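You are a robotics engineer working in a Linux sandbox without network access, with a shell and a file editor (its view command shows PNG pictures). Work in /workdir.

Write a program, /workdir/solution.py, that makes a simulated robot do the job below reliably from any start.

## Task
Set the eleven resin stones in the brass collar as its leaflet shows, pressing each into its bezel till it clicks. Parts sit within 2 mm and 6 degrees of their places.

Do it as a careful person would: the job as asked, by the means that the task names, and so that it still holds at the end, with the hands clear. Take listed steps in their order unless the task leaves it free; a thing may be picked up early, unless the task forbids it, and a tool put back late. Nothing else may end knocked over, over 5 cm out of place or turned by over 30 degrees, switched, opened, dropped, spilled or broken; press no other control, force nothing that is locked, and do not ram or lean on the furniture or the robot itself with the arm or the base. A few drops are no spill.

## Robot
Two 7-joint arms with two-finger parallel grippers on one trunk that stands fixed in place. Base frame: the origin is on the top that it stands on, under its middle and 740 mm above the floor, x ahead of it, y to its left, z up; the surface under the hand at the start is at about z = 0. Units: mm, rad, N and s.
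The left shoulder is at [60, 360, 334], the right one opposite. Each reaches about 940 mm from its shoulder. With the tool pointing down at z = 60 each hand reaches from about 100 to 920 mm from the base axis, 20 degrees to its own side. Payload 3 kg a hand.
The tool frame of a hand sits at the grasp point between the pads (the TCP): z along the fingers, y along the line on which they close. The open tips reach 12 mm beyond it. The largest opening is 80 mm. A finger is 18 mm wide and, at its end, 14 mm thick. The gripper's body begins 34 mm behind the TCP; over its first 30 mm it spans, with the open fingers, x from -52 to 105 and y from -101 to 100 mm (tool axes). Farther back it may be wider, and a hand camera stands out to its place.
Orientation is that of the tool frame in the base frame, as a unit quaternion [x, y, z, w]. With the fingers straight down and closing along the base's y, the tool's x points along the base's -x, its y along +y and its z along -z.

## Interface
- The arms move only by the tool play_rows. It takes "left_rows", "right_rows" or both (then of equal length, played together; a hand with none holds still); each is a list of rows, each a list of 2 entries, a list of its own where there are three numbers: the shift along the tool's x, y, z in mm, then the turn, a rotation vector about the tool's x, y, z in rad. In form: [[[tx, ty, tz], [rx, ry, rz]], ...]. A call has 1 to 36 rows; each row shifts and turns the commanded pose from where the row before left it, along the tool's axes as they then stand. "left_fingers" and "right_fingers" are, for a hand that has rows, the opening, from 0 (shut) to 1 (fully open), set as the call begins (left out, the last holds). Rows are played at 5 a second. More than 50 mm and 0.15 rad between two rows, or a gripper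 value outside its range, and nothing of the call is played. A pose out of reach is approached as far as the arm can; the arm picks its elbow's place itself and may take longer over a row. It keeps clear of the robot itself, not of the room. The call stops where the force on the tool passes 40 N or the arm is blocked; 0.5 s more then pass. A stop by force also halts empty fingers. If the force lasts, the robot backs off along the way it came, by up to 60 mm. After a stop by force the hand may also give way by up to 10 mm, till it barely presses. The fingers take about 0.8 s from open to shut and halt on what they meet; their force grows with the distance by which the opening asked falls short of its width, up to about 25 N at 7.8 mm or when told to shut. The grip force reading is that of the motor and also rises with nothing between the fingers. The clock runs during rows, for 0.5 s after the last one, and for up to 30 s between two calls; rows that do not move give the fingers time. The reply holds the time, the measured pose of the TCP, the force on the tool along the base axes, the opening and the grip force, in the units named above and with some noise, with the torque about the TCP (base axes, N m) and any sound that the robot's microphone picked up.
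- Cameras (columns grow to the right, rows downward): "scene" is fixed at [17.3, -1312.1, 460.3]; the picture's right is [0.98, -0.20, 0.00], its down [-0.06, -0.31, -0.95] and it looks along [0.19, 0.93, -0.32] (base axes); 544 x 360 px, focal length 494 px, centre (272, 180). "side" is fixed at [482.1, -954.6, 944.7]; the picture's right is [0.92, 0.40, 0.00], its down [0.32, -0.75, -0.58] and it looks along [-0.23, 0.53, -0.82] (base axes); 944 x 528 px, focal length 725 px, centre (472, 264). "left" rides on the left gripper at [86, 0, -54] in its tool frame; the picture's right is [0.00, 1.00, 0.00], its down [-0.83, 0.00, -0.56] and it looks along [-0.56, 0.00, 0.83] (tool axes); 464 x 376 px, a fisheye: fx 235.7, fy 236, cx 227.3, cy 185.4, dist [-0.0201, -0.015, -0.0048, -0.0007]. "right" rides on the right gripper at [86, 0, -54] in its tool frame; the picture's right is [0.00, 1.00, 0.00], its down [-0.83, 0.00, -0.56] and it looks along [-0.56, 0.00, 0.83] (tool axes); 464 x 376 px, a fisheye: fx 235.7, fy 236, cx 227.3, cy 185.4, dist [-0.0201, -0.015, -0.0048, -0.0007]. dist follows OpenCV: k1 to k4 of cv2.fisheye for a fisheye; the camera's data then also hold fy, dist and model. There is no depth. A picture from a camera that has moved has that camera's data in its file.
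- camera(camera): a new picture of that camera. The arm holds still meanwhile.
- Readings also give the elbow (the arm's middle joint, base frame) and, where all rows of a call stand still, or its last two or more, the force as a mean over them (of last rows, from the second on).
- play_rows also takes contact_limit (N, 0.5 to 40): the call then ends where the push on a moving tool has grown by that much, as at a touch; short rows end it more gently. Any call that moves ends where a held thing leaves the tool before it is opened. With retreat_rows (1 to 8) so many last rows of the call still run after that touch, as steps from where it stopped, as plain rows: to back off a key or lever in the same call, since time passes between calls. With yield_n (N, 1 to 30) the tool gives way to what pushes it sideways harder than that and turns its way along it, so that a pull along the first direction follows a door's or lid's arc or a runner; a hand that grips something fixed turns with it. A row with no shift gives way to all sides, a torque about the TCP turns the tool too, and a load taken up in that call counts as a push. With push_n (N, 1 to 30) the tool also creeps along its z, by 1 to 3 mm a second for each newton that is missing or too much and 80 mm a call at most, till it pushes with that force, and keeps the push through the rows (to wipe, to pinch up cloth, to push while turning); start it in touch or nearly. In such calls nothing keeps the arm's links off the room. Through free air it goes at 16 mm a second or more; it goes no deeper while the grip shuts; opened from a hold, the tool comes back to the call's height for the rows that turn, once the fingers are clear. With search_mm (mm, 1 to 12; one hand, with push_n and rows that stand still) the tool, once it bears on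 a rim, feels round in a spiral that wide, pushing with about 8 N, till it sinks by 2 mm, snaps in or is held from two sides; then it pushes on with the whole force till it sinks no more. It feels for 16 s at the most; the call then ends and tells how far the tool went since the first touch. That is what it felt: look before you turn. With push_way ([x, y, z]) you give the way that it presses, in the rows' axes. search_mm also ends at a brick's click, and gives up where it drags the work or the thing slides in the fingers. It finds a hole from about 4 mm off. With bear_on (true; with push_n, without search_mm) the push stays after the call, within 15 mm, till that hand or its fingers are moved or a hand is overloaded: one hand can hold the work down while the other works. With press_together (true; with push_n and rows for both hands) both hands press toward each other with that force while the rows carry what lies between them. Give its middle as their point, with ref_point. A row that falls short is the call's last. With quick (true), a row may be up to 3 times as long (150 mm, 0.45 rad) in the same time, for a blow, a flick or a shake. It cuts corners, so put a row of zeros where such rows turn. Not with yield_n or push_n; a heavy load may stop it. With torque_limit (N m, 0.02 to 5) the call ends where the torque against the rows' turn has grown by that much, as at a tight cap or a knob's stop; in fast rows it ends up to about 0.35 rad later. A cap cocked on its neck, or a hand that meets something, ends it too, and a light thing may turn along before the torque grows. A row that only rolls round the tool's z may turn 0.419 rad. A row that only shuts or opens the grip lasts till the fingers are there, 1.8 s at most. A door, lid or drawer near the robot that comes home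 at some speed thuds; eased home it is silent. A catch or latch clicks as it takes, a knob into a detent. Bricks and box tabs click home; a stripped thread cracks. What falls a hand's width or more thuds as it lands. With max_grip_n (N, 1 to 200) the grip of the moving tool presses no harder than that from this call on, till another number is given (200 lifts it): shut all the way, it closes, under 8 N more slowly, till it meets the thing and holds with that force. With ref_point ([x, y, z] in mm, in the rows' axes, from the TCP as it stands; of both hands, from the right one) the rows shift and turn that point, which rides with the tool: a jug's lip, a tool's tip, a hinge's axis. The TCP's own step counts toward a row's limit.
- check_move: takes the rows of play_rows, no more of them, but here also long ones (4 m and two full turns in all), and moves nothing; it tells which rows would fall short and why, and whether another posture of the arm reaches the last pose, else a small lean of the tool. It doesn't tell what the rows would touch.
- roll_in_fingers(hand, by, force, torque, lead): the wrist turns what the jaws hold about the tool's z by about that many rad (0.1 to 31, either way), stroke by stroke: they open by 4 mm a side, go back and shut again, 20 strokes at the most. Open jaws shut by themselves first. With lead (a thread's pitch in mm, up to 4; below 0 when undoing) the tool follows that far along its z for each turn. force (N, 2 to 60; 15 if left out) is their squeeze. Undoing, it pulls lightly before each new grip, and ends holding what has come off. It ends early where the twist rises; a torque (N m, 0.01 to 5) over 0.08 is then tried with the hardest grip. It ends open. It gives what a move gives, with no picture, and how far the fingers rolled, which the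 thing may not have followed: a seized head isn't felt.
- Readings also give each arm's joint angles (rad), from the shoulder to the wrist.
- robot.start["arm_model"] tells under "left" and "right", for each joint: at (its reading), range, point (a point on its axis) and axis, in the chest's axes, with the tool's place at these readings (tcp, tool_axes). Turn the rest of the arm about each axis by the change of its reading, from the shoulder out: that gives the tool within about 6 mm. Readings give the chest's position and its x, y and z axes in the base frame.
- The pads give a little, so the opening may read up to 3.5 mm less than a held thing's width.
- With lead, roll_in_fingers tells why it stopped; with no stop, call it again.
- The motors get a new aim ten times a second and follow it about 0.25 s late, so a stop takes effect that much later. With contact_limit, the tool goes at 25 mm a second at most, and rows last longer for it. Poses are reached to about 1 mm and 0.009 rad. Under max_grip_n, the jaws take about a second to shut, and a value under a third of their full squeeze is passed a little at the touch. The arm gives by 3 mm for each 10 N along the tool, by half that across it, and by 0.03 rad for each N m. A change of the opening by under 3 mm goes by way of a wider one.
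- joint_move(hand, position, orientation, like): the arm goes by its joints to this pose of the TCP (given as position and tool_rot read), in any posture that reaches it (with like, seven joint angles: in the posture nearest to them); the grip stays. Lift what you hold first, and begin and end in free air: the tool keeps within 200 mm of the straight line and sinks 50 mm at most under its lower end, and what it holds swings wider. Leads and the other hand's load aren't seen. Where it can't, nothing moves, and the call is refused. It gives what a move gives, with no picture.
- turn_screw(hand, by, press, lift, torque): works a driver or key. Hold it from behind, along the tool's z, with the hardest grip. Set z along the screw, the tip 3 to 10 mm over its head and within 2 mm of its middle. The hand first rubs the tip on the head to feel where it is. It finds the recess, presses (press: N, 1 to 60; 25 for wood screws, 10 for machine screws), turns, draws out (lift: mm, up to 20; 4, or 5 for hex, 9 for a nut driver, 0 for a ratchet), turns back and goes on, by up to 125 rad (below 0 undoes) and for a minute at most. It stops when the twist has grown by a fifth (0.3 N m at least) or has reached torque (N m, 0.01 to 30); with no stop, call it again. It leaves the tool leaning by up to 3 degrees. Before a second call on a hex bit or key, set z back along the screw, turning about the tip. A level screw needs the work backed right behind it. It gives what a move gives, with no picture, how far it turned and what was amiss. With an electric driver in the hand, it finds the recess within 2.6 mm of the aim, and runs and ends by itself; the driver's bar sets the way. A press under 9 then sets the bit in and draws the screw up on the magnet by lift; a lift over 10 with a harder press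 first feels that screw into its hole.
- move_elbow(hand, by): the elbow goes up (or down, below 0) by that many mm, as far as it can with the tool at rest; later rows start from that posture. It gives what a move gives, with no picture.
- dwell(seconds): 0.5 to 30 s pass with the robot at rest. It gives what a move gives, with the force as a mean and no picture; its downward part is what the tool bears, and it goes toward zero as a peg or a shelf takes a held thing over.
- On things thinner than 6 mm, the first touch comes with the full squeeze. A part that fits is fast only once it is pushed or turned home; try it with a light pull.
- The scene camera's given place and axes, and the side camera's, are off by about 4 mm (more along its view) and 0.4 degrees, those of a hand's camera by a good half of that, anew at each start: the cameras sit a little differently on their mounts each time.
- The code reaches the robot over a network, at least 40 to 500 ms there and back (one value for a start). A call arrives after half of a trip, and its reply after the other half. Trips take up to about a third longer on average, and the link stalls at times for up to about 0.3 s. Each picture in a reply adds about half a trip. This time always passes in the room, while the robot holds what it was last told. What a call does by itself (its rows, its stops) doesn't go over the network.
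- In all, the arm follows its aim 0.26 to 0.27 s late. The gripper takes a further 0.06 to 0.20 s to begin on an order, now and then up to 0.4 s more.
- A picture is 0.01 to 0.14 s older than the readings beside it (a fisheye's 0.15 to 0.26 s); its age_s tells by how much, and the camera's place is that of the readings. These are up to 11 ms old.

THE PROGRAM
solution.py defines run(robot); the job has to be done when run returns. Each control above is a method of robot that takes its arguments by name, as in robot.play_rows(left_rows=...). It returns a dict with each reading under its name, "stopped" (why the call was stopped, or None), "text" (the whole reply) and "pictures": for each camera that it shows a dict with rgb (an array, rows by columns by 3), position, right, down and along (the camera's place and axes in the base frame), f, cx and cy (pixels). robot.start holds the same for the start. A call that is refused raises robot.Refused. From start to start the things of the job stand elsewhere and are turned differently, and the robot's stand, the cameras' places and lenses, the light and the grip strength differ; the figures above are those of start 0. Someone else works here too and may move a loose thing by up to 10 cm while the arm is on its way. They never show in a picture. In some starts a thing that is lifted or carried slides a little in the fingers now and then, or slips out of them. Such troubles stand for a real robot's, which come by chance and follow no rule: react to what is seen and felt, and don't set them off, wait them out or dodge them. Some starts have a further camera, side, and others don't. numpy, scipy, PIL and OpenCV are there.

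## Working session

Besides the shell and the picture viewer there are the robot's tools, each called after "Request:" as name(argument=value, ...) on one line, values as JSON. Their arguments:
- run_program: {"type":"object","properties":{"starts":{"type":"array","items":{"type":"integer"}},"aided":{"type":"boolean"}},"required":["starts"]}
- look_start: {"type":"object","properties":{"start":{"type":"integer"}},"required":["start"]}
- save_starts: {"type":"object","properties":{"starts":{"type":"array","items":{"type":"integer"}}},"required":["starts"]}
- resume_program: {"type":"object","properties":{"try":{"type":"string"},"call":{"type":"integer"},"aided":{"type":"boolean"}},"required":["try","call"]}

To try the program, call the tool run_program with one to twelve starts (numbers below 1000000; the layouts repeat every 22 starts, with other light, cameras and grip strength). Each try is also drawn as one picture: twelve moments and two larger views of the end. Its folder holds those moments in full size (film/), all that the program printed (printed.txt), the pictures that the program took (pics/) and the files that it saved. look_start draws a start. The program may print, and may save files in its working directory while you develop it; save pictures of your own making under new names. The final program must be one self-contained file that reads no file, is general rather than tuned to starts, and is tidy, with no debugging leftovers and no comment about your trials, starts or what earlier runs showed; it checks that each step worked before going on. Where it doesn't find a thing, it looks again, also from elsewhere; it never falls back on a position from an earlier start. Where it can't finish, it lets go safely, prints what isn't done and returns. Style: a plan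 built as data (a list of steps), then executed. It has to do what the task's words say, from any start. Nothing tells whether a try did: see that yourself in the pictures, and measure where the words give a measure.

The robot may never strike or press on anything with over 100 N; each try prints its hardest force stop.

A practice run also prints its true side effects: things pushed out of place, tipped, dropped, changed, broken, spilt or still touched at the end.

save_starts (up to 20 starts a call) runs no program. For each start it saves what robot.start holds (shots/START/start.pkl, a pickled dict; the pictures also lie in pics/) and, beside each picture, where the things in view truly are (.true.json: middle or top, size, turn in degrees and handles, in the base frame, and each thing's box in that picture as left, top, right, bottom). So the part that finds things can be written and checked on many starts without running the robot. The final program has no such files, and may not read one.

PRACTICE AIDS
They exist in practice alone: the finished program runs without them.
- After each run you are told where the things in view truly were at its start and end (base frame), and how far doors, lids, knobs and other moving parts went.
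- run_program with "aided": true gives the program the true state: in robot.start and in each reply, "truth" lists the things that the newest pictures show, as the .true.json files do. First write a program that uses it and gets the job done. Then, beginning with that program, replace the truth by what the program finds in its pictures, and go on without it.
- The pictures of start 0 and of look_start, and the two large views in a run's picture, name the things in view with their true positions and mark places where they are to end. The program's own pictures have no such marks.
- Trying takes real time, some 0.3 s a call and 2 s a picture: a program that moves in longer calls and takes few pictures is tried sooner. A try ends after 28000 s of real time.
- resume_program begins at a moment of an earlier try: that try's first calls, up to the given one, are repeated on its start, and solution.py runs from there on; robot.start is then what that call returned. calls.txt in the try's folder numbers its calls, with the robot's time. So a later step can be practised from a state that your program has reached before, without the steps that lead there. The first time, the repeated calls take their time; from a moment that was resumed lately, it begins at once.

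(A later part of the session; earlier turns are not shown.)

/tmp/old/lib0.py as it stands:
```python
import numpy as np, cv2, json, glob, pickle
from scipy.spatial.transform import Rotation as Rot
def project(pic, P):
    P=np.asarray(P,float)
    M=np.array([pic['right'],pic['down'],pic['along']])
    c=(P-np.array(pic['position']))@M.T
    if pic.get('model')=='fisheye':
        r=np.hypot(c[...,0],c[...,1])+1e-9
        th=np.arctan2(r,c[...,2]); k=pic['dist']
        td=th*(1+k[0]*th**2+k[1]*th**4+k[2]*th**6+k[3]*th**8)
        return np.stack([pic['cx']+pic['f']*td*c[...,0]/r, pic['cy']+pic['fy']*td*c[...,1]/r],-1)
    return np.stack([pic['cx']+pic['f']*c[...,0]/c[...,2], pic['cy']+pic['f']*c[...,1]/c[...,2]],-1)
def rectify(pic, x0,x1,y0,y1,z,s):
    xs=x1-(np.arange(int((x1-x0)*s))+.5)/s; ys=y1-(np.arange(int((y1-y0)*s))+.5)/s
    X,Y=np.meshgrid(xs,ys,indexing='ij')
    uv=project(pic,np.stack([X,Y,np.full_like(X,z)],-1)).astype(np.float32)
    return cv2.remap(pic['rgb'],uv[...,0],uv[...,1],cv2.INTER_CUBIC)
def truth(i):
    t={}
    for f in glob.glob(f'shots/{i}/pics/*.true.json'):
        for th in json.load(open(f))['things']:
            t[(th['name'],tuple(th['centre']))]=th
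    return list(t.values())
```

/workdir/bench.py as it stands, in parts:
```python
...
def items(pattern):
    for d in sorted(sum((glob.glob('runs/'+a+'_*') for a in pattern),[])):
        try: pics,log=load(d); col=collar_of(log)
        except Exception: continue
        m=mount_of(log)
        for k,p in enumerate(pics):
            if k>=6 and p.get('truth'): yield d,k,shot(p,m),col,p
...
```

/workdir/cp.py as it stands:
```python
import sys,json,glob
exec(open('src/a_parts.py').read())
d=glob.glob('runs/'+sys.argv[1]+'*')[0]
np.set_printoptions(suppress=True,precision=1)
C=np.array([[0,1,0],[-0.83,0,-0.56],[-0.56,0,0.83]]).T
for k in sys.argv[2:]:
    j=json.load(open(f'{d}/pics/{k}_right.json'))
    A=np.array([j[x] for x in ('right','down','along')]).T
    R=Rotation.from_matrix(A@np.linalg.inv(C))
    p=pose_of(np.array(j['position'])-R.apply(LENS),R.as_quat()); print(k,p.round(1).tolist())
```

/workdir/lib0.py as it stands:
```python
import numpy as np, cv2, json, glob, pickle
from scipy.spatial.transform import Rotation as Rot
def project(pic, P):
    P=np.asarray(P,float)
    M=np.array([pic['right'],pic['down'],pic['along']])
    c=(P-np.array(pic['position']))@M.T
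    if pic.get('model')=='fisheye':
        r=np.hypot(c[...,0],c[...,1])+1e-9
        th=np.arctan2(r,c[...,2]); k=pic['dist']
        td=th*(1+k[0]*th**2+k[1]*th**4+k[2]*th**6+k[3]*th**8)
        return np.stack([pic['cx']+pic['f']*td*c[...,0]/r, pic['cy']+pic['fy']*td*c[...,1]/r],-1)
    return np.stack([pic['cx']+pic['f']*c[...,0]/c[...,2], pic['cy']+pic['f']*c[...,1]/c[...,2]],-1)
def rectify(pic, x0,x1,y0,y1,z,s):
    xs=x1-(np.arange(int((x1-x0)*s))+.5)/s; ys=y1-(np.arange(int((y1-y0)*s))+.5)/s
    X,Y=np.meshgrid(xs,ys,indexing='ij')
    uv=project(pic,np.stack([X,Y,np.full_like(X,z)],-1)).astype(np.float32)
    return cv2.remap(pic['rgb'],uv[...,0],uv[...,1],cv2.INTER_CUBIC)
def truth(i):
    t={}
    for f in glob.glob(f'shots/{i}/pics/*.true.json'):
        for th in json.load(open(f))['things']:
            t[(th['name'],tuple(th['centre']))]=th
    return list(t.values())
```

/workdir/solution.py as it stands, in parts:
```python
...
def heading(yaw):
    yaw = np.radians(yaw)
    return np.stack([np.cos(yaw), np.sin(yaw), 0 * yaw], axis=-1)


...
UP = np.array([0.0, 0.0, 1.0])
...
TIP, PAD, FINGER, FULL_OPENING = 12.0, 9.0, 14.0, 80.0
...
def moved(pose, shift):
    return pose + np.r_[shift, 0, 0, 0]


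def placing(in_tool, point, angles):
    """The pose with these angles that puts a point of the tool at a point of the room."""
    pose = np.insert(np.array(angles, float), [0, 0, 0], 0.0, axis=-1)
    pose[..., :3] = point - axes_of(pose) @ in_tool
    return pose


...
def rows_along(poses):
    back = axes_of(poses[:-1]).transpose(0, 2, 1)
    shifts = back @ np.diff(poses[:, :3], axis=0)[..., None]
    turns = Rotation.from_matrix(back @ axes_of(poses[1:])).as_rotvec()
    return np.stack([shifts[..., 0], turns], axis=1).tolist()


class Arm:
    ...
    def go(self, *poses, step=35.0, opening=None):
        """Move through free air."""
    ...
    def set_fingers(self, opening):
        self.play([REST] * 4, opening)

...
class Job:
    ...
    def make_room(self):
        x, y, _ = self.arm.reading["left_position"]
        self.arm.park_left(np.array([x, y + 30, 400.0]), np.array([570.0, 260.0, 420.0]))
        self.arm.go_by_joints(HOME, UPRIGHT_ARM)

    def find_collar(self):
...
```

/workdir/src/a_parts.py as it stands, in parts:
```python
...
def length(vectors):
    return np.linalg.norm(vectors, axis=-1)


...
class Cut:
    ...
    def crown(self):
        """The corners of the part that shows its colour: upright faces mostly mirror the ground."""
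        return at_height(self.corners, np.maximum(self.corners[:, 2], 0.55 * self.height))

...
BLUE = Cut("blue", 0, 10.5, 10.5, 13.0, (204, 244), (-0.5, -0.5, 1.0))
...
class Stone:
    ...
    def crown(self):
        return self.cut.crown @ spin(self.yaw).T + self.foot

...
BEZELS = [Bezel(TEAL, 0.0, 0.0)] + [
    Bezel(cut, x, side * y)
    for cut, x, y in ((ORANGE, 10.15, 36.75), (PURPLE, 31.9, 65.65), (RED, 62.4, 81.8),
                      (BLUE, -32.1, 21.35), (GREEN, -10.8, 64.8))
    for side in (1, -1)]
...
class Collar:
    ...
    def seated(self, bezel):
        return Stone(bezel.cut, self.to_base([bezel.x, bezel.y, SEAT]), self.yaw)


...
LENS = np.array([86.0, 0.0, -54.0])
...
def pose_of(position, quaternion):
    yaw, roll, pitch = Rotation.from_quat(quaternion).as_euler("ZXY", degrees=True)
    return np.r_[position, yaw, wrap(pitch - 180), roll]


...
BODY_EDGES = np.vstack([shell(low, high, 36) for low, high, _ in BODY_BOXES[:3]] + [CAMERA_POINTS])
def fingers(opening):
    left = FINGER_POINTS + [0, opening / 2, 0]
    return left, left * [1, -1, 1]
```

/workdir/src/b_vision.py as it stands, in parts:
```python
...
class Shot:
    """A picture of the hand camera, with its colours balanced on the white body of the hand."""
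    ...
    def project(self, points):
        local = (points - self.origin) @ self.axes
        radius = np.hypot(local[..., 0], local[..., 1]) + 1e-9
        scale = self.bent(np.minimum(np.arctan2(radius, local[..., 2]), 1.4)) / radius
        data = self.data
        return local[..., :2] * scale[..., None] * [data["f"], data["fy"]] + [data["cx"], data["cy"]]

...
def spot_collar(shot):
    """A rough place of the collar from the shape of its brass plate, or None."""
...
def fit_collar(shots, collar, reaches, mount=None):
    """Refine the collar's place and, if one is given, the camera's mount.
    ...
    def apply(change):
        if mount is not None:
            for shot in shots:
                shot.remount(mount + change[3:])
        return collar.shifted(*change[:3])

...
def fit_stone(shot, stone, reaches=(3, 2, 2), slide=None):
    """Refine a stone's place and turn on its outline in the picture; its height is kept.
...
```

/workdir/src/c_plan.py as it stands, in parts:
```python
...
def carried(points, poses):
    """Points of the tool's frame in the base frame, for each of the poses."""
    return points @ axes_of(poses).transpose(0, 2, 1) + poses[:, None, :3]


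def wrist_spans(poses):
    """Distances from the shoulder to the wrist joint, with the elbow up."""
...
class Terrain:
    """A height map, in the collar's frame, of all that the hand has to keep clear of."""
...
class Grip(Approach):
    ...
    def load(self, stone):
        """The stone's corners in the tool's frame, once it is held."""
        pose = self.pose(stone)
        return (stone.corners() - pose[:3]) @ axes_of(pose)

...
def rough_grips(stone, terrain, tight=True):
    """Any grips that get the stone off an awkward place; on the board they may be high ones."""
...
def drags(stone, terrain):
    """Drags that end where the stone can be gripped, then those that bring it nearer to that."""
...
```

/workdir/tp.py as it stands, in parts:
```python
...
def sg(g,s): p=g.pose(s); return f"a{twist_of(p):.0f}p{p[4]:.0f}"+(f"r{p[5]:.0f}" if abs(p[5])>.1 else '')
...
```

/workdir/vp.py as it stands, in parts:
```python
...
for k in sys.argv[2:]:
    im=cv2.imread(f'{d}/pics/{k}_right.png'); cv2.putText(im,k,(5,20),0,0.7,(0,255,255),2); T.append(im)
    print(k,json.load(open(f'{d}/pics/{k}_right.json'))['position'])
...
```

View /workdir/v/a.png

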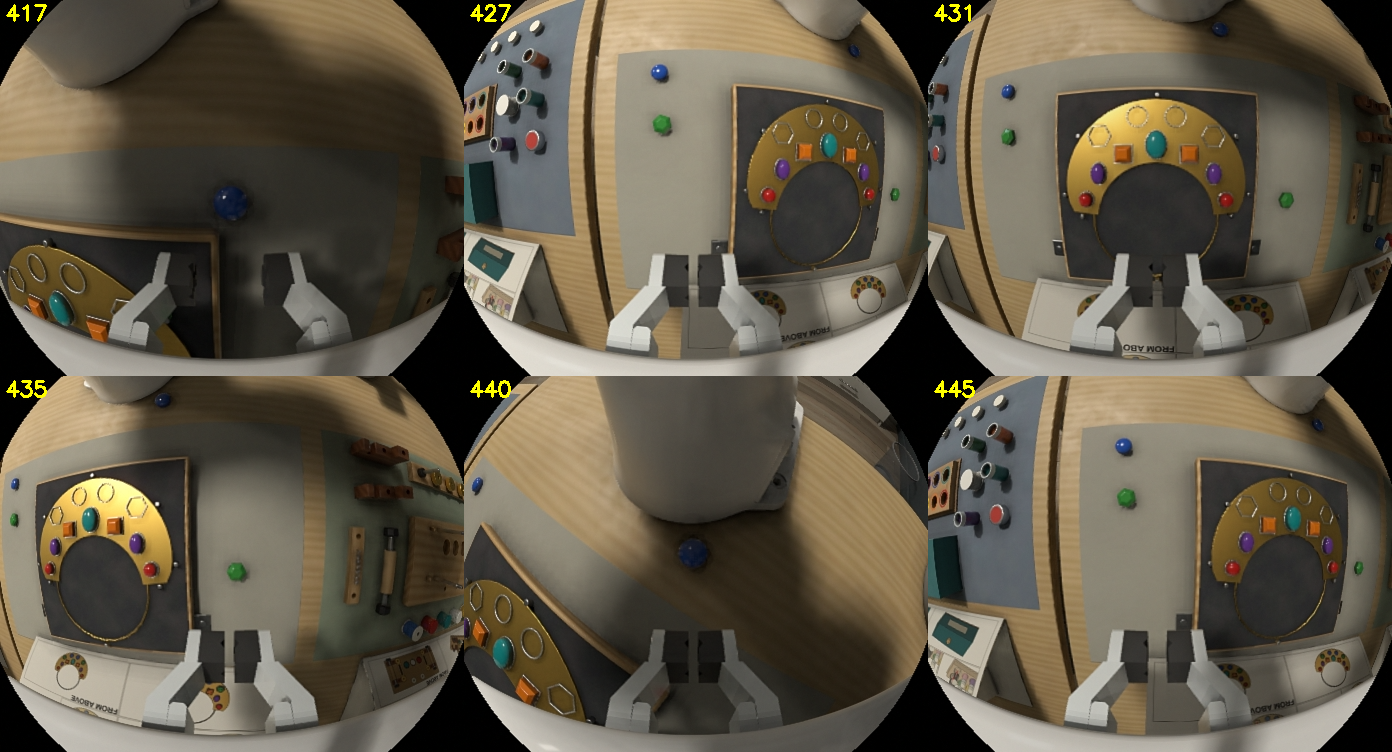

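```bash
cd /workdir; for s in 342 351 347; do echo == $s; python cp.py 049_start$s $(ls runs/049_start$s/pics/*_right.png | sed 's/.*\///; s/_right.png//' | tail -n +11 | head -75) | tr '\n' ';' | sed 's/\.[0-9]//g; s/, / /g'; echo; done
```

```text
== 342
061 [216 -348 59 3 44 0];066 [224 -314 65 -16 40 -3];091 [226 -242 67 35 34 -0];096 [232 -517 72 -42 25 -0];101 [238 -549 67 3 29 0];116 [214 -518 73 -44 25 -0];121 [126 -181 65 69 35 -0];126 [466 -124 131 94 25 -0];131 [414 -183 66 119 29 -0];145 [457 -112 130 96 24 0];157 [380 -165 64 31 -0 0];166 [400 -155 71 31 24 0];171 [356 -221 68 104 25 -0];181 [297 -572 67 -41 25 -0];190 [298 -574 71 -41 24 -0];194 [174 -635 67 -93 24 -0];199 [174 -670 78 -91 24 0];212 [299 -393 52 0 24 -0];223 [355 -396 78 -0 24 -0];227 [227 -244 68 35 34 -0];241 [314 -358 52 -0 35 0];255 [365 -356 77 0 24 0];265 [215 -519 69 -45 24 0];270 [205 -520 68 -72 24 -0];282 [310 -432 52 -89 24 0];292 [309 -487 78 -90 24 0];297 [365 -552 67 28 24 0];301 [396 -539 76 25 25 -0];315 [330 -327 52 -0 24 -0];326 [388 -325 77 -0 24 -0];331 [124 -182 67 69 34 -0];335 [99 -180 67 118 34 0];339 [133 -156 79 70 25 -0];352 [331 -458 52 -0 34 0];363 [387 -460 78 -1 24 -0];374 [366 -563 210 0 24 0];378 [357 -392 205 0 24 -0];382 [362 -225 211 0 24 -0];386 [373 -498 74 -44 24 -0];398 [367 -561 208 0 24 -0];402 [354 -396 209 0 24 0];406 [367 -221 206 0 24 0];410 [369 -501 79 -44 24 -0];421 [394 -152 69 49 24 0];431 [364 -312 53 -0 24 -0];445 [419 -315 76 -0 24 -0];449 [167 -553 69 -58 24 -0];460 [360 -474 53 -40 24 -0];470 [403 -510 80 -40 24 -0];474 [336 -198 66 28 24 -0];485 [268 -372 53 -0 24 0];495 [324 -374 78 -0 24 0];499 [316 -643 67 50 24 -0];510 [269 -415 52 -10 25 -0];523 [322 -425 77 -10 24 -0];527 [295 -160 70 41 24 0];540 [290 -331 51 -30 24 -0];550 [337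 -358 78 -30 24 -0];554 [296 -577 68 -43 24 0];565 [288 -461 51 30 24 -0];578 [337 -430 79 30 24 -0];652 [363 -392 108 -0 24 0];
== 351
057 [359 -244 71 21 24 0];062 [461 -208 71 -7 24 -0];067 [454 -197 68 18 20 -0];078 [376 -569 68 -33 19 -0];088 [382 -570 72 -33 24 -0];093 [432 -570 68 23 24 -0];098 [429 -633 77 -76 25 -0];114 [300 -393 51 0 24 -0];129 [358 -396 78 -0 24 0];133 [282 -181 70 72 25 0];147 [308 -356 53 0 24 0];160 [365 -356 77 -0 24 0];164 [300 -582 71 -67 24 -0];175 [313 -431 51 -89 24 -0];188 [311 -487 78 -90 24 -0];192 [358 -242 70 21 24 -0];197 [339 -252 69 -77 24 0];201 [359 -303 78 -68 25 -0];214 [366 -564 209 0 24 -0];219 [354 -394 208 0 24 -0];223 [368 -221 207 0 24 -0];227 [357 -245 72 21 25 0];232 [344 -251 69 -78 24 0];236 [360 -302 77 -68 24 -0];247 [366 -563 209 0 25 -0];251 [359 -392 208 0 24 0];255 [366 -224 209 0 24 -0];260 [360 -242 69 20 25 0];264 [339 -253 70 -76 24 0];268 [360 -303 78 -68 24 -0];283 [332 -330 52 0 24 0];297 [387 -328 76 0 25 0];302 [297 -620 68 -100 24 -0];306 [291 -654 79 -98 24 -0];321 [331 -460 52 1 25 -0];331 [389 -462 77 0 25 0];336 [246 -115 68 88 25 -0];348 [361 -313 53 -9 24 -0];359 [418 -323 78 -9 24 0];363 [229 -565 67 -48 24 0];376 [364 -473 52 -39 24 -0];387 [405 -512 79 -40 24 -0];392 [377 -197 65 23 24 -0];402 [267 -370 55 -0 24 0];414 [322 -371 78 -0 24 0];418 [337 -665 65 -80 24 -0];431 [268 -415 52 -10 25 -0];444 [322 -426 80 -9 24 0];448 [312 -98 72 46 25 0];453 [302 -137 66 -55 24 0];466 [366 -564 209 -0 24 -0];470 [355 -392 210 -0 25 0];475 [366 -220 205 0 24 0];479 [295 -248 71 26 24 -0];484 [289 -204 69 6 30 0];497 [304 -230 73 27 24 -0];511 [318 -202 65 110 48 0];519 [341 -196 73 30 25 0];532 [325 -226 65 27 49 -0];540 [342 -217 70 27 24 -0];544 [338 -213 68 54 25 0];556 [289 -330 53 -29 24 0];570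 [335 -357 76 -29 24 -0];574 [380 -574 69 -31 25 0];587 [365 -563 208 -0 24 -0];593 [355 -393 206 0 25 0];597 [365 -221 211 0 24 -0];601 [329 -551 71 -35 25 -0];613 [301 -560 66 -39 0 0];621 [320 -573 72 -39 24 -0];636 [300 -562 68 -99 48 0];644 [319 -576 71 -39 24 -0];657 [304 -563 67 -39 48 0];665 [319 -574 73 -39 24 -0];669 [322 -580 67 -47 24 -0];
== 347
059 [371 -663 70 -44 25 0];064 [285 -234 71 29 25 -0];069 [317 -250 68 -70 29 0];084 [300 -230 70 28 24 0];089 [219 -115 69 56 24 -0];103 [372 -560 203 0 24 0];107 [360 -389 209 -0 24 -0];112 [370 -219 207 -0 24 -0];116 [220 -113 72 56 24 0];121 [214 -120 68 69 19 -0];133 [349 -222 65 25 9 0];142 [366 -214 71 25 24 -0];146 [284 -543 70 -39 25 0];152 [282 -580 69 -139 29 0];165 [277 -558 71 -42 24 -0];170 [248 -260 67 27 34 -0];175 [268 -251 67 -33 32 -0];188 [245 -247 67 32 34 -0];193 [434 -178 68 23 24 0];202 [362 -567 66 -34 24 0];211 [363 -568 71 -34 24 0];215 [372 -665 74 -44 24 -0];220 [358 -668 66 -84 24 -0];224 [362 -703 77 -82 24 0];239 [369 -561 209 -0 24 0];243 [358 -390 208 0 24 0];247 [371 -217 205 0 24 0];252 [314 -548 73 -36 24 -0];257 [244 -545 68 -95 30 0];270 [317 -561 72 -38 24 -0];275 [304 -573 67 -74 29 0];279 [315 -598 77 -71 24 0];292 [305 -389 52 0 30 -0];301 [359 -390 79 0 24 0];305 [287 -260 68 -65 24 -0];318 [316 -354 53 0 24 0];328 [369 -355 78 -0 25 0];332 [306 -610 69 -9 24 -0];342 [314 -428 53 -89 24 -0];353 [315 -485 77 -89 25 -0];357 [357 -239 66 -50 24 0];361 [383 -268 78 -47 24 0];373 [334 -325 52 -0 24 0];383 [391 -324 77 -0 24 -0];387 [251 -562 67 -111 25 0];392 [239 -594 78 -107 24 -0];405 [335 -457 52 0 25 -0];418 [392 -455 78 0 24 -0];422 [282 -149 69 49 24 0];433 [367 -308 53 -0 24 0];445 [423 -310 77 0 24 -0];449 [206 -616 69 -57 25 0];459 [365 -472 53 -39 24 -0];469 [409 -508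 78 -39 25 0];473 [160 -571 67 -60 24 -0];484 [273 -368 52 0 24 0];494 [328 -367 78 0 24 -0];499 [370 -562 207 0 24 -0];503 [361 -390 207 -0 24 0];507 [368 -220 207 0 24 0];511 [244 -244 68 31 34 -0];515 [217 -265 67 -11 34 -0];526 [272 -413 53 -10 34 -0];536 [328 -422 79 -9 25 -0];540 [307 -145 67 97 24 0];550 [291 -325 52 -30 24 0];560 [340 -354 79 -30 24 -0];564 [363 -569 67 -33 24 0];575 [291 -456 52 29 24 -0];585 [342 -428 78 29 24 0];654 [369 -388 108 0 24 -0];
```

```bash
cd /workdir; grep -c "held thing left" runs/*/log.txt | grep -v ":0" | tr '\n' ' '; echo; f=$(grep -l "held thing left" runs/03[3-6]*/log.txt | head -1); grep -B6 -A22 -m1 "held thing left" $f | cut -c1-260; cat mkexp.sh; ls rake*.py rm*.py; sed -n 1,40p rake3.py | cut -c1-200
```

```text
runs/016_start25/log.txt:2 runs/016_start41/log.txt:2 runs/021_start25/log.txt:6 runs/021_start37/log.txt:3 runs/024_start25/log.txt:2 runs/025_start42/log.txt:2 runs/027_start28/log.txt:2 runs/027_start41/log.txt:2 runs/029_start43/log.txt:2 runs/031_start53/log.txt:5 runs/031_start54/log.txt:6 runs/034_start65/log.txt:6 runs/035_start67/log.txt:1 runs/035_start75/log.txt:7 runs/035_start83/log.txt:9 runs/035_start85/log.txt:2 
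  #156 rows=2 t208 [ 360.6 -201.4   34.3   26.6   25.     0.1] F[ 0.8  0.2 -0.7] g28.8 q3 0.2 
  #157 rows=2 t209 [ 361.1 -199.2   34.6   26.6   25.     0.1] F[ 0.3 -0.5  0. ] g28.8 q3 0.2 
  #158 rows=9 contact_limit=5 t212 [ 355.9 -202.2   18.8   26.1   24.7   -0.2] F[ 0.5 -0.1  0.4] g28.8 q3 0.2 
  #159 rows=2 t213 [ 355.7 -203.1   19.7   26.6   25.3   -0.3] F[-1.5  0.4 -0.7] g28.8 q3 0.2 
  #160 rows=4 fingers=0.0 t215 [ 355.7 -203.1   19.7   26.6   25.5   -0.3] F[ 0. -0. -0.] g19.3 q3 0.2 
  #161 rows=6 t216 [ 375.  -192.1   67.4   26.6   25.5   -0.3] F[ 0.2 -0.4 -0.5] g19.3 q3 0.2 
  #163 rows=16 t220 [ 299.4 -372.8   73.9    0.5   24.8    0.3] F[ 0.   0.  -0.2] g0.0 q3 -0.1 stopped in row 14 (right hand): the held thing left the tool; the commanded pose is now the measured one
SETBACK stopped in row 14 (right hand): the held thing left the tool; the commanded pose is now the measured one
  #164 rows=4 fingers=0.05 t222 [ 299.5 -372.7   73.7    0.6   24.8    0.4] F[ 0.   0.2 -0.1] g4.1 q3 -0.1 
  #166 rows=10 t225 [ 364.1 -561.2  205.     0.1   25.2    0.1] F[ 0.3 -0.6  0.6] g4.1 q3 -0.3 heard: thud, thud
  #167 rows=1 t226 [ 364.2 -561.   205.     0.1   25.2    0.1] F[0.  0.2 0. ] g4.1 q3 -0.3 
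  #168 picture 24
saw ['pu[ 299.9 -597. ]76/1.00', 're[ 214.8 -550.6]1/1.00', 'bl[ 333.9 -641. ]-2/1.00', 'gr[ 361.  -557.1]58/1.00'] of 7
  #170 rows=8 t228 [ 355.1 -390.2  205.5    0.2   25.     0.2] F[-0.3  0.8 -0.1] g4.1 q3 -0.1 
  #171 rows=1 t229 [ 355.1 -390.3  205.4    0.2   25.     0.2] F[-0.1  0.1  0.5] g4.1 q3 -0.1 
  #172 picture 25
saw ['pu[ 338.2 -248.7]98/1.00', 'pu[ 300.1 -596.7]79/1.00', 'gr[ 361.5 -556.6]-3/1.00', 're[ 215.3 -550.7]-14/0.94'] of 7
  #174 rows=8 t232 [ 365.8 -218.   205.6    0.    25.    -0.1] F[0.2 1.  0. ] g4.1 q3 0.2 
  #175 rows=1 t233 [ 365.8 -218.   205.7    0.1   25.    -0.1] F[-0.1 -0.   0.1] g4.1 q3 0.2 
  #176 picture 26
saw ['pu[ 338.3 -249.4]103/1.00', 're[ 244.  -133.5]-6/1.00', 'gr[ 290.3 -114.6]34/1.00'] of 7
  #178 rows=7 t236 [ 426.  -131.   146.5    0.1   25.    -0.1] F[ 0.4  0.5 -0.3] g4.1 q3 0.2 
  #179 rows=1 t236 [ 426.  -131.   146.6    0.1   25.    -0.1] F[-0.2  0.2  0.1] g4.1 q3 0.2 
  #180 picture 27
saw ['pu[ 338.1 -249.8]102/0.96', 're[ 245.4 -133.5]-24/0.96', 'gr[ 290.9 -114.9]36/0.96'] of 7
  #182 rows=7 t239 [ 424.7 -260.3  147.2   -0.3   25.    -0.2] F[-0.2 -0.6 -0.4] g4.1 q3 0.1 
  #183 rows=1 t240 [ 424.7 -260.2  147.2   -0.3   25.    -0.2] F[ 0.2  0.4 -0. ] g4.1 q3 0.1 
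  #184 picture 28
saw ['pu[ 338.5 -249.4]103/1.00', 're[ 245.4 -134.8]-23/1.00', 'gr[ 291.3 -115.5]34/0.98'] of 7
#!/bin/bash
cd /workdir; cat src/[a-e]_*.py exp2.py src/z_dev.py > solution.py; python -c "import solution"
rake.py
rake2.py
rake3.py
rm.py
rm2.py
rm3.py
from rake import *
def touch(s,T,h,off,**kw):
    "max outward reach of a finger's lower corner placed at stone+off, any orientation"
    G=np.array(list(itertools.product(np.arange(-100,101,5.),np.arange(20,60,2.5),np.arange(-24,25,3.))))
    P=np.c_[np.zeros((len(G),3)),G]; P[:,3]+=bearing_of(s.foot); A=axes_many(P); out=[]
    for opening,side,y in itertools.product((0,80),(1,-1),(0,14)):
        pt=np.array([-PAD,side*(opening/2+y),TIP]); pos=s.foot+off+h*UP-A@pt
        ok=ok_many(T,pos,A,opening,**kw)
        out+=[(opening,side,y,*g) for g in G[ok]]
    return out
for i,xy in ((3,(167,-350)),(6,(180,-349)),(8,(185,-333)),(12,(177,-351)),(15,(167,-337)),(19,(107,-257))):
    c,S=layout(i); s=min(S,key=lambda q:np.hypot(*(q.foot[:2]-xy))); T=Terrain(c,[q for q in S if q is not s])
    print(i,xy,s.cut.name,s.yaw,[(q.cut.name,*q.foot[:2].tolist()) for q in S if 0<np.linalg.norm(q.foot-s.foot)<130])
    for h in (4,7,10,12.5):
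        r=[touch(s,T,h,np.array([dx,0,0])) for dx in (-10,0,10)]
        print('  ',h,[len(x) for x in r],[[int(v) for v in x[len(x)//k]] for x in r[1:2] if x for k in (2,10)])
```

```bash
cd /workdir; cat > sl.py <<'E'
import re,glob,numpy as np
np.set_printoptions(suppress=True,precision=0)
for f in sorted(glob.glob('runs/*/log.txt')):
    L=open(f).read().split('\n')
    for i,l in enumerate(L):
        if l.startswith('  #') and 'held thing left' in l:
            P=lambda l:np.array(re.search(r't\d+ \[([^\]]+)\]',l).group(1).split(),float)
            try:
                p=P(l); prev=[x for x in L[:i] if x.startswith('  #') and re.search(r't\d+ \[',x)]
                q=P(prev[-1])
            except Exception as e: continue
            step=[x for x in L[:i] if x.startswith('=====')]
            cut=re.search('teal|orange|purple|red|blue|green',step[-1]).group(0) if step else '?'
            seen=[]
            for x in L[i:i+60]:
                if x.startswith('saw'):
                    for m in re.finditer(cut[:2]+r'(\d*)\[([^\]]+)\]',x): seen.append((m.group(1),np.array(m.group(2).split(),float)[:2]))
            if not seen: print(f,cut,'none'); continue
            lie,s=min(seen,key=lambda s:np.linalg.norm(s[1]-p[:2]))
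            d=s-p[:2]; y=np.radians(p[3]); 
            print(f[5:-8],cut,re.search(r'rows=(\d+)',l).group(1),re.search(r'row (\d+)',l).group(1),'from',q[:5],'stop',p[:5],'->',s,lie,'own',np.array([d@[np.cos(y),np.sin(y)],d@[-np.sin(y),np.cos(y)]]))
E
python sl.py
```

```text
016_start25 blue 12 11 from [ 200. -244.   67.   76.   40.] stop [311.   6.  67.  58.  40.] -> [264. -46.]  own [-69.  12.]
016_start41 orange 3 1 from [ 310. -230.   65.   90.   25.] stop [ 310. -230.   64.   90.   25.] -> [ 310. -230.]  own [1. 0.]Traceback (most recent call last):
  File "/workdir/sl.py", line 13, in <module>
    cut=re.search('teal|orange|purple|red|blue|green',step[-1]).group(0) if step else '?'
        ^^^^^^^^^^^^^^^^^^^^^^^^^^^^^^^^^^^^^^^^^^^^^^^^^^^^^^^^^^^^^
AttributeError: 'NoneType' object has no attribute 'group'
```

```bash
cd /workdir; sed -i "s/cut=re.search('teal|orange|purple|red|blue|green',step\[-1\]).group(0) if step else '?'/cut=(re.search('teal|orange|purple|red|blue|green',step[-1] if step else '') or ['??'])[0]/" sl.py; python sl.py 2>&1 | sed 's/\. / /g; s/\.\]/]/g; s/  */ /g'
```

```text
016_start25 blue 12 11 from [ 200 -244 67 76 40] stop [311 6 67 58 40] -> [264 -46] own [-69 12]
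016_start41 orange 3 1 from [ 310 -230 65 90 25] stop [ 310 -230 64 90 25] -> [ 310 -230] own [1 0]
Traceback (most recent call last):
 File "/workdir/sl.py", line 17, in <module>
 for m in re.finditer(cut[:2]+r'(\d*)\[([^\]]+)\]',x): seen.append((m.group(1),np.array(m.group(2).split(),float)[:2]))
 ~~~~~~~~~~~^^^^^^^^^^^^^^^^^^^^^^^^^^^^^^^^
re.PatternError: nothing to repeat at position 0
```

```bash
cd /workdir; sed -i "s/\['??'\]/['zz']/" sl.py; python sl.py 2>&1 | sed 's/\. / /g; s/\.\]/]/g; s/  */ /g' | cut -c1-150
```

```text
016_start25 blue 12 11 from [ 200 -244 67 76 40] stop [311 6 67 58 40] -> [264 -46] own [-69 12]
016_start41 orange 3 1 from [ 310 -230 65 90 25] stop [ 310 -230 64 90 25] -> [ 310 -230] own [1 0]
runs/021_start25/log.txt zz none
runs/021_start25/log.txt zz none
runs/021_start25/log.txt zz none
runs/021_start37/log.txt zz none
runs/021_start37/log.txt zz none
024_start25 teal 13 13 from [ 386 -459 66 -72 25] stop [ 301 -191 66 0 25] -> [ 320 -276] own [ 19 -84]
025_start42 orange 12 9 from [300 75 67 80 25] stop [ 306 -128 66 87 24] -> [302 20] own [148 12]
runs/027_start28/log.txt zz none
runs/027_start41/log.txt zz none
029_start43 purple 3 2 from [ 330 -326 66 1 25] stop [ 330 -326 67 1 25] -> [ 334 -328] own [ 3 -2]
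031_start53 orange 11 10 from [ 163 -211 67 92 44] stop [ 309 -179 66 41 44] -> [ 220 -202] own [-82 41]
031_start53 orange 14 14 from [ 225 -182 66 76 25] stop [ 312 -353 67 0 25] -> [ 297 -316] own [-15 38]
031_start53 purple 1 1 from [ 400 -565 65 -31 25] stop [ 400 -564 65 -31 25] -> [ 382 -596] 180 own [ 0 -37]
031_start54 red 6 6 from [ 346 -179 67 -24 35] stop [ 407 -168 66 -46 35] -> [ 376 -162] own [-25 -19]
031_start54 blue 12 12 from [ 301 -215 66 31 25] stop [ 271 -366 66 0 25] -> [ 286 -325] own [15 41]
031_start54 green 14 13 from [ 442 -210 65 -6 25] stop [ 302 -314 67 -29 25] -> [ 295 -287] own [-19 20]
034_start65 blue 16 14 from [ 375 -192 67 27 26] stop [ 299 -373 74 0 25] -> [ 334 -641] own [ 32 -268]
runs/034_start65/log.txt blue none
034_start65 green 4 4 from [ 255 -399 49 -67 35] stop [ 257 -400 53 -67 35] -> [ 252 -404] 90 own [ 1 -7]
035_start67 green 15 1 from [ 283 -637 30 -71 25] stop [ 283 -637 30 -71 25] -> [ 286 -642] own [6 1]
035_start75 orange 14 14 from [ 189 -558 66 -55 25] stop [ 313 -426 66 -90 25] -> [ 288 -458] own [ 32 -26]
035_start75 purple 3 2 from [ 335 -454 67 0 25] stop [ 335 -454 67 0 25] -> [ 335 -455] own [-0 -0]
035_start75 purple 19 14 from [ 372 -573 65 -120 25] stop [ 347 -493 66 -39 25] -> [ 359 -531] own [ 33 -22]
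035_start75 purple 1 1 from [ 390 -558 65 -31 10] stop [ 389 -558 64 -31 10] -> [ 414 -548] own [16 21]
035_start83 teal 3 1 from [ 299 -389 64 -0 25] stop [ 299 -389 64 -0 25] -> [ 301 -388] own [2 1]
035_start83 teal 10 9 from [ 400 -602 66 0 25] stop [ 313 -419 65 -0 25] -> [ 269 -415] own [-45 3]
035_start83 purple 4 4 from [ 333 -323 47 -0 25] stop [ 333 -324 50 -0 24] -> [ 330 -323] own [-3 1]
035_start83 red 10 10 from [ 205 -617 67 -63 26] stop [ 363 -469 64 -39 25] -> [ 306 -526] own [ -8 -80]
035_start83 red 9 7 from [ 346 -652 67 -74 25] stop [ 362 -514 66 -48 25] -> [ 308 -526] 90 own [-27 -49]
035_start85 green 15 10 from [444 -3 66 -22 10] stop [408 35 66 35 10] -> [165 -74] own [-262 50]
```

```bash
cd /workdir; cat > nf.py <<'E'
from tp import *
c=Collar(np.array([301,-390,0.]),0)
for b in (-90,-60,-30,0,33,60,90):
    out=[]
    for r in (82,86,90,94,98,102,106,112,120):
        s=Stone(BLUE,np.r_[66+r*np.cos(np.radians(b)),-354+r*np.sin(np.radians(b)),0],0.)
        T=Terrain(c,[])
        g=next(rough_grips(s,T),None)
        if g: out.append(f"{r}:grip{sg(g,s)}"); continue
        try: g=next(drags(s,T),None)
        except Exception as e: out.append(f"{r}:{type(e).__name__}"); continue
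        out.append(f"{r}:"+(f"drag{sg(g,s)}" if g else '-'))
    print(b,' '.join(out),flush=True)
E
OMP_NUM_THREADS=1 python nf.py; grep -h "check " runs/*/log.txt | sed 's/.*check //; s/[0-9]\+/N/g' | sort | uniq -c | sort -rn | head -12
```

```text
-90 82:- 86:- 90:- 94:draga-60p58 98:draga-59p58 102:draga-58p58 106:draga51p58 112:draga44p45 120:draga36p42
-60 82:- 86:- 90:- 94:draga-59p58 98:draga-58p58 102:draga-58p58 106:draga-58p58 112:draga44p42 120:draga43p42
-30 82:- 86:- 90:- 94:- 98:draga18p58 102:draga17p58 106:draga20p58 112:draga43p42 120:draga46p40
0 82:- 86:- 90:- 94:- 98:draga-49p40 102:draga-44p42 106:draga-44p40r-3 112:draga-47p40r3 120:draga-42p38
33 82:- 86:- 90:- 94:draga-48p58 98:draga-21p58 102:draga-20p58 106:draga-23p58 112:draga-46p42 120:draga-46p38
60 82:- 86:- 90:- 94:draga-55p58 98:draga-54p58 102:draga-54p58 106:draga-53p58 112:draga-39p48 120:draga50p40
90 82:- 86:- 90:- 94:draga48p58 98:draga-25p58 102:draga-24p58r3 106:draga23p58 112:draga-35p48 120:draga50p40
     35 the collar N
     27 right hand would fall short: row N (row N: the arm would meet the robot's body; short by N.N mm and N.N rad; another posture of the arm reaches the last pose)
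     15 right hand would fall short: row N, N, N (row N: joint N, N at its end (N is at the shoulder); short by N.N mm and N.N rad; another posture of the arm reaches the last pose)
     10 right hand would fall short: row N, N (row N: joint N, N at its end (N is at the shoulder); short by N.N mm and N.N rad; another posture of the arm reaches the last pose)
      3 right hand would fall short: row N, N, N, N (row N: joint N, N at its end (N is at the shoulder); short by N.N mm and N.N rad; another posture of the arm reaches the last pose)
      2 right hand would fall short: row N, N, N, N, N, N, N, N, N, N, N, N, N, N, N, N, N, N, N, N, N, N, N (row N: the arm would meet the robot's body; short by N.N mm and N.N rad;
      2 right hand would fall short: row N, N, N, N (row N: joint N at its end (N is at the shoulder); short by N.N mm and N.N rad; another posture of the arm reaches the last pose)
      1 right hand would fall short: row N, N, N, N, N, N, N, N, N, N, N, N, N, N, N, N, N, N, N, N, N, N, N, N, N, N (row N: the arm would meet the robot's body; short by N.N mm and N.
      1 right hand would fall short: row N, N, N, N, N, N, N, N, N, N, N, N, N, N, N, N, N, N, N, N (row N: the arm would meet the robot's body; short by N.N mm and N.N rad; another pos
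      1 right hand would fall short: row N, N, N, N, N (row N: joint N at its end (N is at the shoulder); short by N.N mm and N.N rad; another posture of the arm reaches the last pose)
      1 right hand would fall short: row N, N, N (row N: the arm would meet the robot's body; short by N.N mm and N.N rad; another posture of the arm reaches the last pose)
      1 right hand would fall short: row N, N, N (row N: joint N at its end (N is at the shoulder); short by N.N mm and N.N rad; another posture of the arm reaches the last pose)
```

```bash
cd /workdir; cat > exp6.py <<'E'

def run(robot):
    job = Job(robot); arm = job.arm
    job.make_room(); job.find_collar()
    C = np.array([66., -354., 0]); out = []
    for b in (0, 33, 65, -40):
        arm.go(np.r_[C[:2] + 260 * heading(b)[:2], 100, b, 35, 0])
        for opening in (0, 28, 80):
            arm.set_fingers(opening)
            for tw, pitch in itertools.product((0, -25, 25, -50, 50), (40, 50, 58)):
                side = 1 if tw > 0 else -1
                corner = [-PAD, side * (opening / 2 + 7), TIP]
                h = 13 if opening != 28 else 2
                P = np.array([placing(corner, C + r * heading(b) + h * UP, (b + tw, pitch, 0)) for r in np.arange(136, 70, -2.)])
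                first = np.array([arm.pose, moved(P[0], 50 * UP + 30 * heading(b))])
                r = robot.check_move(right_rows=rows_along(np.vstack([first, P])))
                line_ = [l for l in r["text"].split("\n") if "fall short" in l]
                out.append((b, opening, tw, pitch, P, line_))
    _pickle.dump(out, open("probe.pkl", "wb"))
E
cat src/[a-e]_*.py exp6.py src/z_dev.py > solution.py; python -c "import solution"
```

```text
(no output)
```

Request:
run_program(starts=[359], aided=true)

```text
start 359: the program ran to its end; ended at 77 s after 202 calls; force stops 0; side effects: none; picture: runs/050_start359/film.png
truly, at the start (base frame, mm): oval teal stone middle [415.0, -643.0, 6.0], turned -43.0 degrees; square orange stone middle [135.0, -258.0, 6.0], turned -39.0 degrees; square orange stone middle [173.0, -549.0, 6.0], turned -137.0 degrees; oval purple stone middle [362.0, -595.0, 6.0], turned -31.0 degrees; oval purple stone middle [200.0, -201.0, 6.0], turned -148.0 degrees; round red stone middle [254.0, -524.0, 6.0], turned -120.0 degrees; round red stone middle [242.0, -205.0, 6.0], turned -126.0 degrees; round blue stone middle [216.0, -257.0, 6.0], turned -80.0 degrees; round blue stone middle [215.0, -602.0, 6.0], turned -126.0 degrees; six-sided green stone middle [371.0, -210.0, 6.0], turned -92.0 degrees; six-sided green stone middle [423.0, -211.0, 6.0], turned -17.0 degrees; loom leaflet middle [614.0, 205.0, 133.0], turned -90.0 degrees; vial stopper middle [95.0, -814.0, 9.0], turned 90.0 degrees; blue thread spool middle [475.0, 90.0, 18.0], turned -90.0 degrees; orange bead vial middle [170.0, -785.0, 23.0], turned -90.0 degrees; green bead vial middle [170.0, -845.0, 23.0], turned -90.0 degrees
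truly, at the end (base frame, mm): oval teal stone middle [415.0, -643.0, 6.0], turned -43.0 degrees; square orange stone middle [135.0, -258.0, 6.0], turned -39.0 degrees; square orange stone middle [173.0, -549.0, 6.0], turned -137.0 degrees; oval purple stone middle [362.0, -595.0, 6.0], turned -31.0 degrees; oval purple stone middle [200.0, -201.0, 6.0], turned -148.0 degrees; round red stone middle [254.0, -524.0, 6.0], turned -120.0 degrees; round red stone middle [242.0, -205.0, 6.0], turned -126.0 degrees; round blue stone middle [216.0, -257.0, 6.0], turned -80.0 degrees; round blue stone middle [215.0, -602.0, 6.0], turned -126.0 degrees; six-sided green stone middle [371.0, -210.0, 6.0], turned -92.0 degrees; six-sided green stone middle [423.0, -211.0, 6.0], turned -17.0 degrees; brass collar middle [358.0, -390.0, 23.0], turned -90.0 degrees; teal bead vial middle [230.0, -785.0, 23.0], turned -90.0 degrees; clasp tin middle [290.0, -785.0, 9.0], turned -90.0 degrees; orange bead vial middle [170.0, -785.0, 23.0], turned -90.0 degrees; purple bead vial middle [290.0, -845.0, 23.0], turned -90.0 degrees
```

```bash
cd /workdir; cat > pr.py <<'E'
from tp import *
import re
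D=pickle.load(open('runs/050_start359/probe.pkl','rb')); C=np.array([66,-354.])
print(D[0][5])
rows=collections.defaultdict(list)
for b,op,tw,p,P,l in D:
    if l:
        k=int(re.search(r'row (\d+)',l[0]).group(1)); why='B' if 'body' in l[0] else 'J' if 'joint' in l[0] else '?'
    else: k,why=len(P)+2,'ok'
    i=k-3   # last good pose
    if i<0: rows[b,op].append(f"{tw}/{p}:x{why}"); continue
    pose=P[i][None]
    f=length(carried(np.vstack(fingers(op)),pose)[0,:,:2]-C).min(); bd=length(carried(BODY_EDGES,pose)[0,:,:2]-C).min()
    rows[b,op].append(f"{tw}/{p}:{136-2*i}{why}f{f:.0f}b{bd:.0f}s{wrist_spans(pose)[0]:.0f}")
for k,v in rows.items(): print(k,' '.join(v))
E
python pr.py
```

```text
["right hand would fall short: row 4, 5, 6, 7, 8, 9, 10, 11, 12, 13, 14, 15, 16, 17, 18, 19, 20, 21, 22, 23, 24, 25, 26, 27, 28, 29, 30, 31, 32, 33, 34 (row 4: the arm would meet the robot's body; short by 5.0 mm and 0.0 rad; no clear posture reaches the last pose from here)"]
(0, 0) 0/40:134Bf120b92s226 0/50:114Bf102b93s249 0/58:98Bf88b94s268 -25/40:132Bf117b93s222 -25/50:116Bf103b95s247 -25/58:98Bf86b92s264 25/40:132Bf117b93s223 25/50:116Bf103b95s249 25/58:98Bf86b92s266 -50/40:128Bf114b89s211 -50/50:116Bf103b91s236 -50/58:106Bf95b93s257 50/40:126Bf112b88s211 50/50:116Bf103b91s239 50/58:106Bf95b93s261
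(0, 28) 0/40:134Bf120b93s232 0/50:114Bf102b94s256 0/58:98Bf88b94s275 -25/40:124Bf109b93s226 -25/50:106Bf93b92s248 -25/58:92Bf80b93s268 25/40:124Bf109b93s226 25/50:106Bf93b92s249 25/58:92Bf80b93s269 -50/40:124Bf110b88s223 -50/50:112Bf99b89s246 -50/58:104Bf93b90s268 50/40:122Bf108b86s223 50/50:112Bf99b89s248 50/58:104Bf93b90s271
(0, 80) 0/40:128Bf114b93s227 0/50:108Bf96b94s250 0/58:96Bf86b98s272 -25/40:102Bf87b93s212 -25/50:100Bf87b104s247 -25/58:98Bf86b113s276 25/40:102Bf87b93s211 25/50:100Bf87b104s247 25/58:98Bf86b113s276 -50/40:112Bf98b85s220 -50/50:104Bf91b87s246 -50/58:100Bf89b91s270 50/40:112Bf98b85s221 50/50:102Bf89b86s246 50/58:100Bf89b91s273
(33, 0) 0/40:136Bf122b94s230 0/50:114Bf102b93s251 0/58:98Bf88b94s270 -25/40:132Bf117b93s224 -25/50:114Bf101b93s248 -25/58:98Bf86b92s267 25/40:132Bf117b93s225 25/50:114Bf101b93s249 25/58:98Bf86b92s267 -50/40:128Bf114b89s214 -50/50:116Bf103b91s238 -50/58:106Bf95b93s260 50/40:126Bf112b88s212 50/50:114Bf101b90s238 50/58:104Bf93b92s260
(33, 28) 0/40:136Bf122b95s235 0/50:114Bf102b94s257 0/58:98Bf88b94s276 -25/40:124Bf109b93s228 -25/50:106Bf93b92s250 -25/58:92Bf80b93s270 25/40:124Bf109b93s228 25/50:106Bf93b92s251 25/58:92Bf80b93s271 -50/40:124Bf110b88s225 -50/50:112Bf99b89s248 -50/58:104Bf93b90s271 50/40:122Bf108b86s224 50/50:112Bf99b89s249 50/58:104Bf93b90s272
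(33, 80) 0/40:128Bf114b93s228 0/50:106Bf94b92s249 0/58:96Bf86b98s273 -25/40:102Bf87b93s214 -25/50:100Bf87b104s249 -25/58:98Bf86b113s278 25/40:102Bf87b93s213 25/50:100Bf87b104s249 25/58:98Bf86b113s278 -50/40:112Bf98b85s222 -50/50:104Bf91b87s248 -50/58:100Bf89b91s273 50/40:112Bf98b85s223 50/50:102Bf89b86s247 50/58:100Bf89b91s274
(65, 0) 0/40:136Bf122b94s229 0/50:114Bf102b93s251 0/58:98Bf88b94s270 -25/40:134Bf119b95s226 -25/50:114Bf101b93s248 -25/58:98Bf86b92s267 25/40:134Bf119b95s226 25/50:114Bf101b93s248 25/58:98Bf86b92s266 -50/40:128Bf114b89s214 -50/50:116Bf103b91s239 -50/58:106Bf95b93s262 50/40:128Bf114b89s213 50/50:114Bf101b90s236 50/58:xB
(65, 28) 0/40:xB 0/50:114Bf102b94s256 0/58:98Bf88b94s276 -25/40:124Bf109b93s228 -25/50:108Bf95b94s252 -25/58:92Bf80b93s271 25/40:124Bf109b93s228 25/50:108Bf95b94s252 25/58:92Bf80b93s270 -50/40:122Bf108b86s224 -50/50:112Bf99b89s249 -50/58:104Bf93b90s272 50/40:122Bf108b86s223 50/50:112Bf99b89s248 50/58:104Bf93b90s270
(65, 80) 0/40:128Bf114b93s226 0/50:108Bf96b94s250 0/58:94Bf84b96s270 -25/40:102Bf87b93s213 -25/50:98Bf85b102s247 -25/58:96Bf84b111s276 25/40:102Bf87b93s214 25/50:98Bf85b102s247 25/58:96Bf84b111s276 -50/40:112Bf98b85s223 -50/50:104Bf91b87s248 -50/58:98Bf87b89s272 50/40:112Bf98b85s222 50/50:104Bf91b87s248 50/58:98Bf87b89s271
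(-40, 0) 0/40:132Bf118b90s220 0/50:114Bf102b93s245 0/58:98Bf88b94s264 -25/40:130Bf115b91s216 -25/50:114Bf101b93s241 -25/58:100Bf88b94s261 25/40:130Bf115b91s217 25/50:114Bf101b93s243 25/58:100Bf88b94s264 -50/40:126Bf112b88s205 -50/50:112Bf99b89s228 -50/58:102Bf91b91s250 50/40:126Bf112b88s208 50/50:116Bf103b91s235 50/58:106Bf95b93s258
(-40, 28) 0/40:132Bf118b91s226 0/50:114Bf102b94s251 0/58:96Bf86b92s269 -25/40:122Bf107b91s220 -25/50:106Bf93b92s244 -25/58:90Bf78b91s262 25/40:122Bf107b91s220 25/50:106Bf93b92s245 25/58:90Bf78b91s264 -50/40:122Bf108b86s218 -50/50:110Bf97b87s240 -50/58:102Bf91b89s262 50/40:122Bf108b86s219 50/50:112Bf99b89s244 50/58:104Bf93b90s268
(-40, 80) 0/40:126Bf112b91s221 0/50:106Bf94b92s244 0/58:98Bf88b100s270 -25/40:102Bf87b93s209 -25/50:102Bf89b106s244 -25/58:100Bf88b115s273 25/40:102Bf87b93s207 25/50:102Bf89b106s244 25/58:100Bf88b115s273 -50/40:110Bf96b83s215 -50/50:102Bf89b86s239 -50/58:102Bf91b92s267 50/40:112Bf98b85s217 50/50:102Bf89b86s242 50/58:102Bf91b92s271
```

```bash
cd /workdir; cat > off.py <<'E'
"""offline access to a final run's pictures"""
import json,glob,sys,os
for f in 'a_parts b_vision c_plan'.split(): exec(open(f'/workdir/src/{f}.py').read())
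np.set_printoptions(suppress=True,precision=1,linewidth=200)
_C=np.array([[0,1,0],[-0.83,0,-0.56],[-0.56,0,0.83]]).T
def names(run): return [os.path.basename(p)[:3] for p in sorted(glob.glob(f'/workdir/runs/{run}/pics/*_right.png'))]
def load(run,k,mount=np.zeros(6),gap=30):
    d=f'/workdir/runs/{run}/pics/{k}_right'; j=json.load(open(d+'.json')); j['rgb']=cv2.imread(d+'.png')[...,::-1]
    A=np.array([j[x] for x in ('right','down','along')]).T; R=Rotation.from_matrix(A@np.linalg.inv(_C))
    s=Shot(j,pose_of(np.array(j['position'])-R.apply(LENS),R.as_quat()),gap,mount); s.pose=pose_of(np.array(j['position'])-R.apply(LENS),R.as_quat()); return s
def calib(run):
    N=names(run); s=load(run,N[1],gap=80); c,_,_=fit_collar([s],spot_collar(s),(4,3,2))
    c,m,a=fit_collar([load(run,k,gap=80) for k in N[2:7]],c,(7,5,3,2),np.zeros(6)); return c,m
def zoom(s,stones,z=8,half=32):
    p=s.project(stones[0].crown()).mean(axis=0).astype(int); im=np.ascontiguousarray(s.data['rgb'][p[1]-half:p[1]+half,p[0]-half:p[0]+half,::-1]); im=cv2.resize(im,None,fx=z,fy=z,interpolation=cv2.INTER_CUBIC)
    for st,col in zip(stones,[(0,255,0),(0,0,255),(255,255,0)]):
        h=cv2.convexHull(((s.project(st.crown())-p+half+.5)*z).astype(np.int32)); cv2.polylines(im,[h],True,col,1)
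    return im
E
cat > t1.py <<'E'
from off import *
run='049_start342'; c,m=calib(run); print(c,m); T=[]
for k in ('363','386','410'):
    s=load(run,k,m); c2,_,a=fit_collar([s],c,(4,2,2)); t=c2.seated(BEZELS[4]); f=fit_stone(s,t,(4,3,2,2)); print(k,c2,a,f.foot-t.foot,f.yaw-t.yaw,f.match); T.append(zoom(s,[t,f],7))
cv2.imwrite('v/a.png',np.hstack(T))
E
OMP_NUM_THREADS=1 python t1.py; sed -n 318,372p runs/049_start342/calls.txt | tr '\n' ';' | sed 's/ s play_rows//g'
```

```text
Collar(origin=array([ 300.5, -391.7,    0. ]), yaw=np.float64(0.03564488467507676)) [ 0.1  0.4  2.4 -0.2  0.3 -0.1]
363 Collar(origin=array([ 300.1, -392.3,    0. ]), yaw=np.float64(-0.6996158613851645)) 299.0 [-0.3 -0.1  0. ] -4.342533575956171 1.0
386 Collar(origin=array([ 300.3, -392.1,    0. ]), yaw=np.float64(-0.7307064380873635)) 227.0 [-0.3 -0.1  0. ] -4.240203352514242 1.0
410 Collar(origin=array([ 300.3, -392. ,    0. ]), yaw=np.float64(-0.7011694479857028)) 241.0 [-0.3 -0.5  0. ] -2.312729761391204 1.0
318 603.9;319 604.3 s camera;320 605.4 s check_move;321 607.3;322 608.7;323 611.3;324 613.2;325 614.8;326 615.4 s check_move;327 618.3;328 619.5;329 620.0 s camera;330 621.3 s check_move;331 623.9;332 625.1;333 625.6 s camera;334 626.8 s check_move;335 629.4;336 630.6;337 631.0 s camera;338 632.2 s check_move;339 635.6;340 636.8;341 637.4 s camera;342 638.5 s check_move;343 641.5;344 642.8;345 644.2;346 646.7;347 648.5;348 650.1;349 650.7 s check_move;350 653.4;351 654.6;352 655.1 s camera;353 656.2 s check_move;354 658.9;355 660.0;356 660.5 s camera;357 662.0 s check_move;358 664.6;359 665.8;360 666.3 s camera;361 667.4 s check_move;362 670.8;363 672.0;364 672.5 s camera;365 673.5 s check_move;366 676.4;367 677.8;368 682.7;369 684.2;370 686.9;371 687.5 s check_move;372 690.8;
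```

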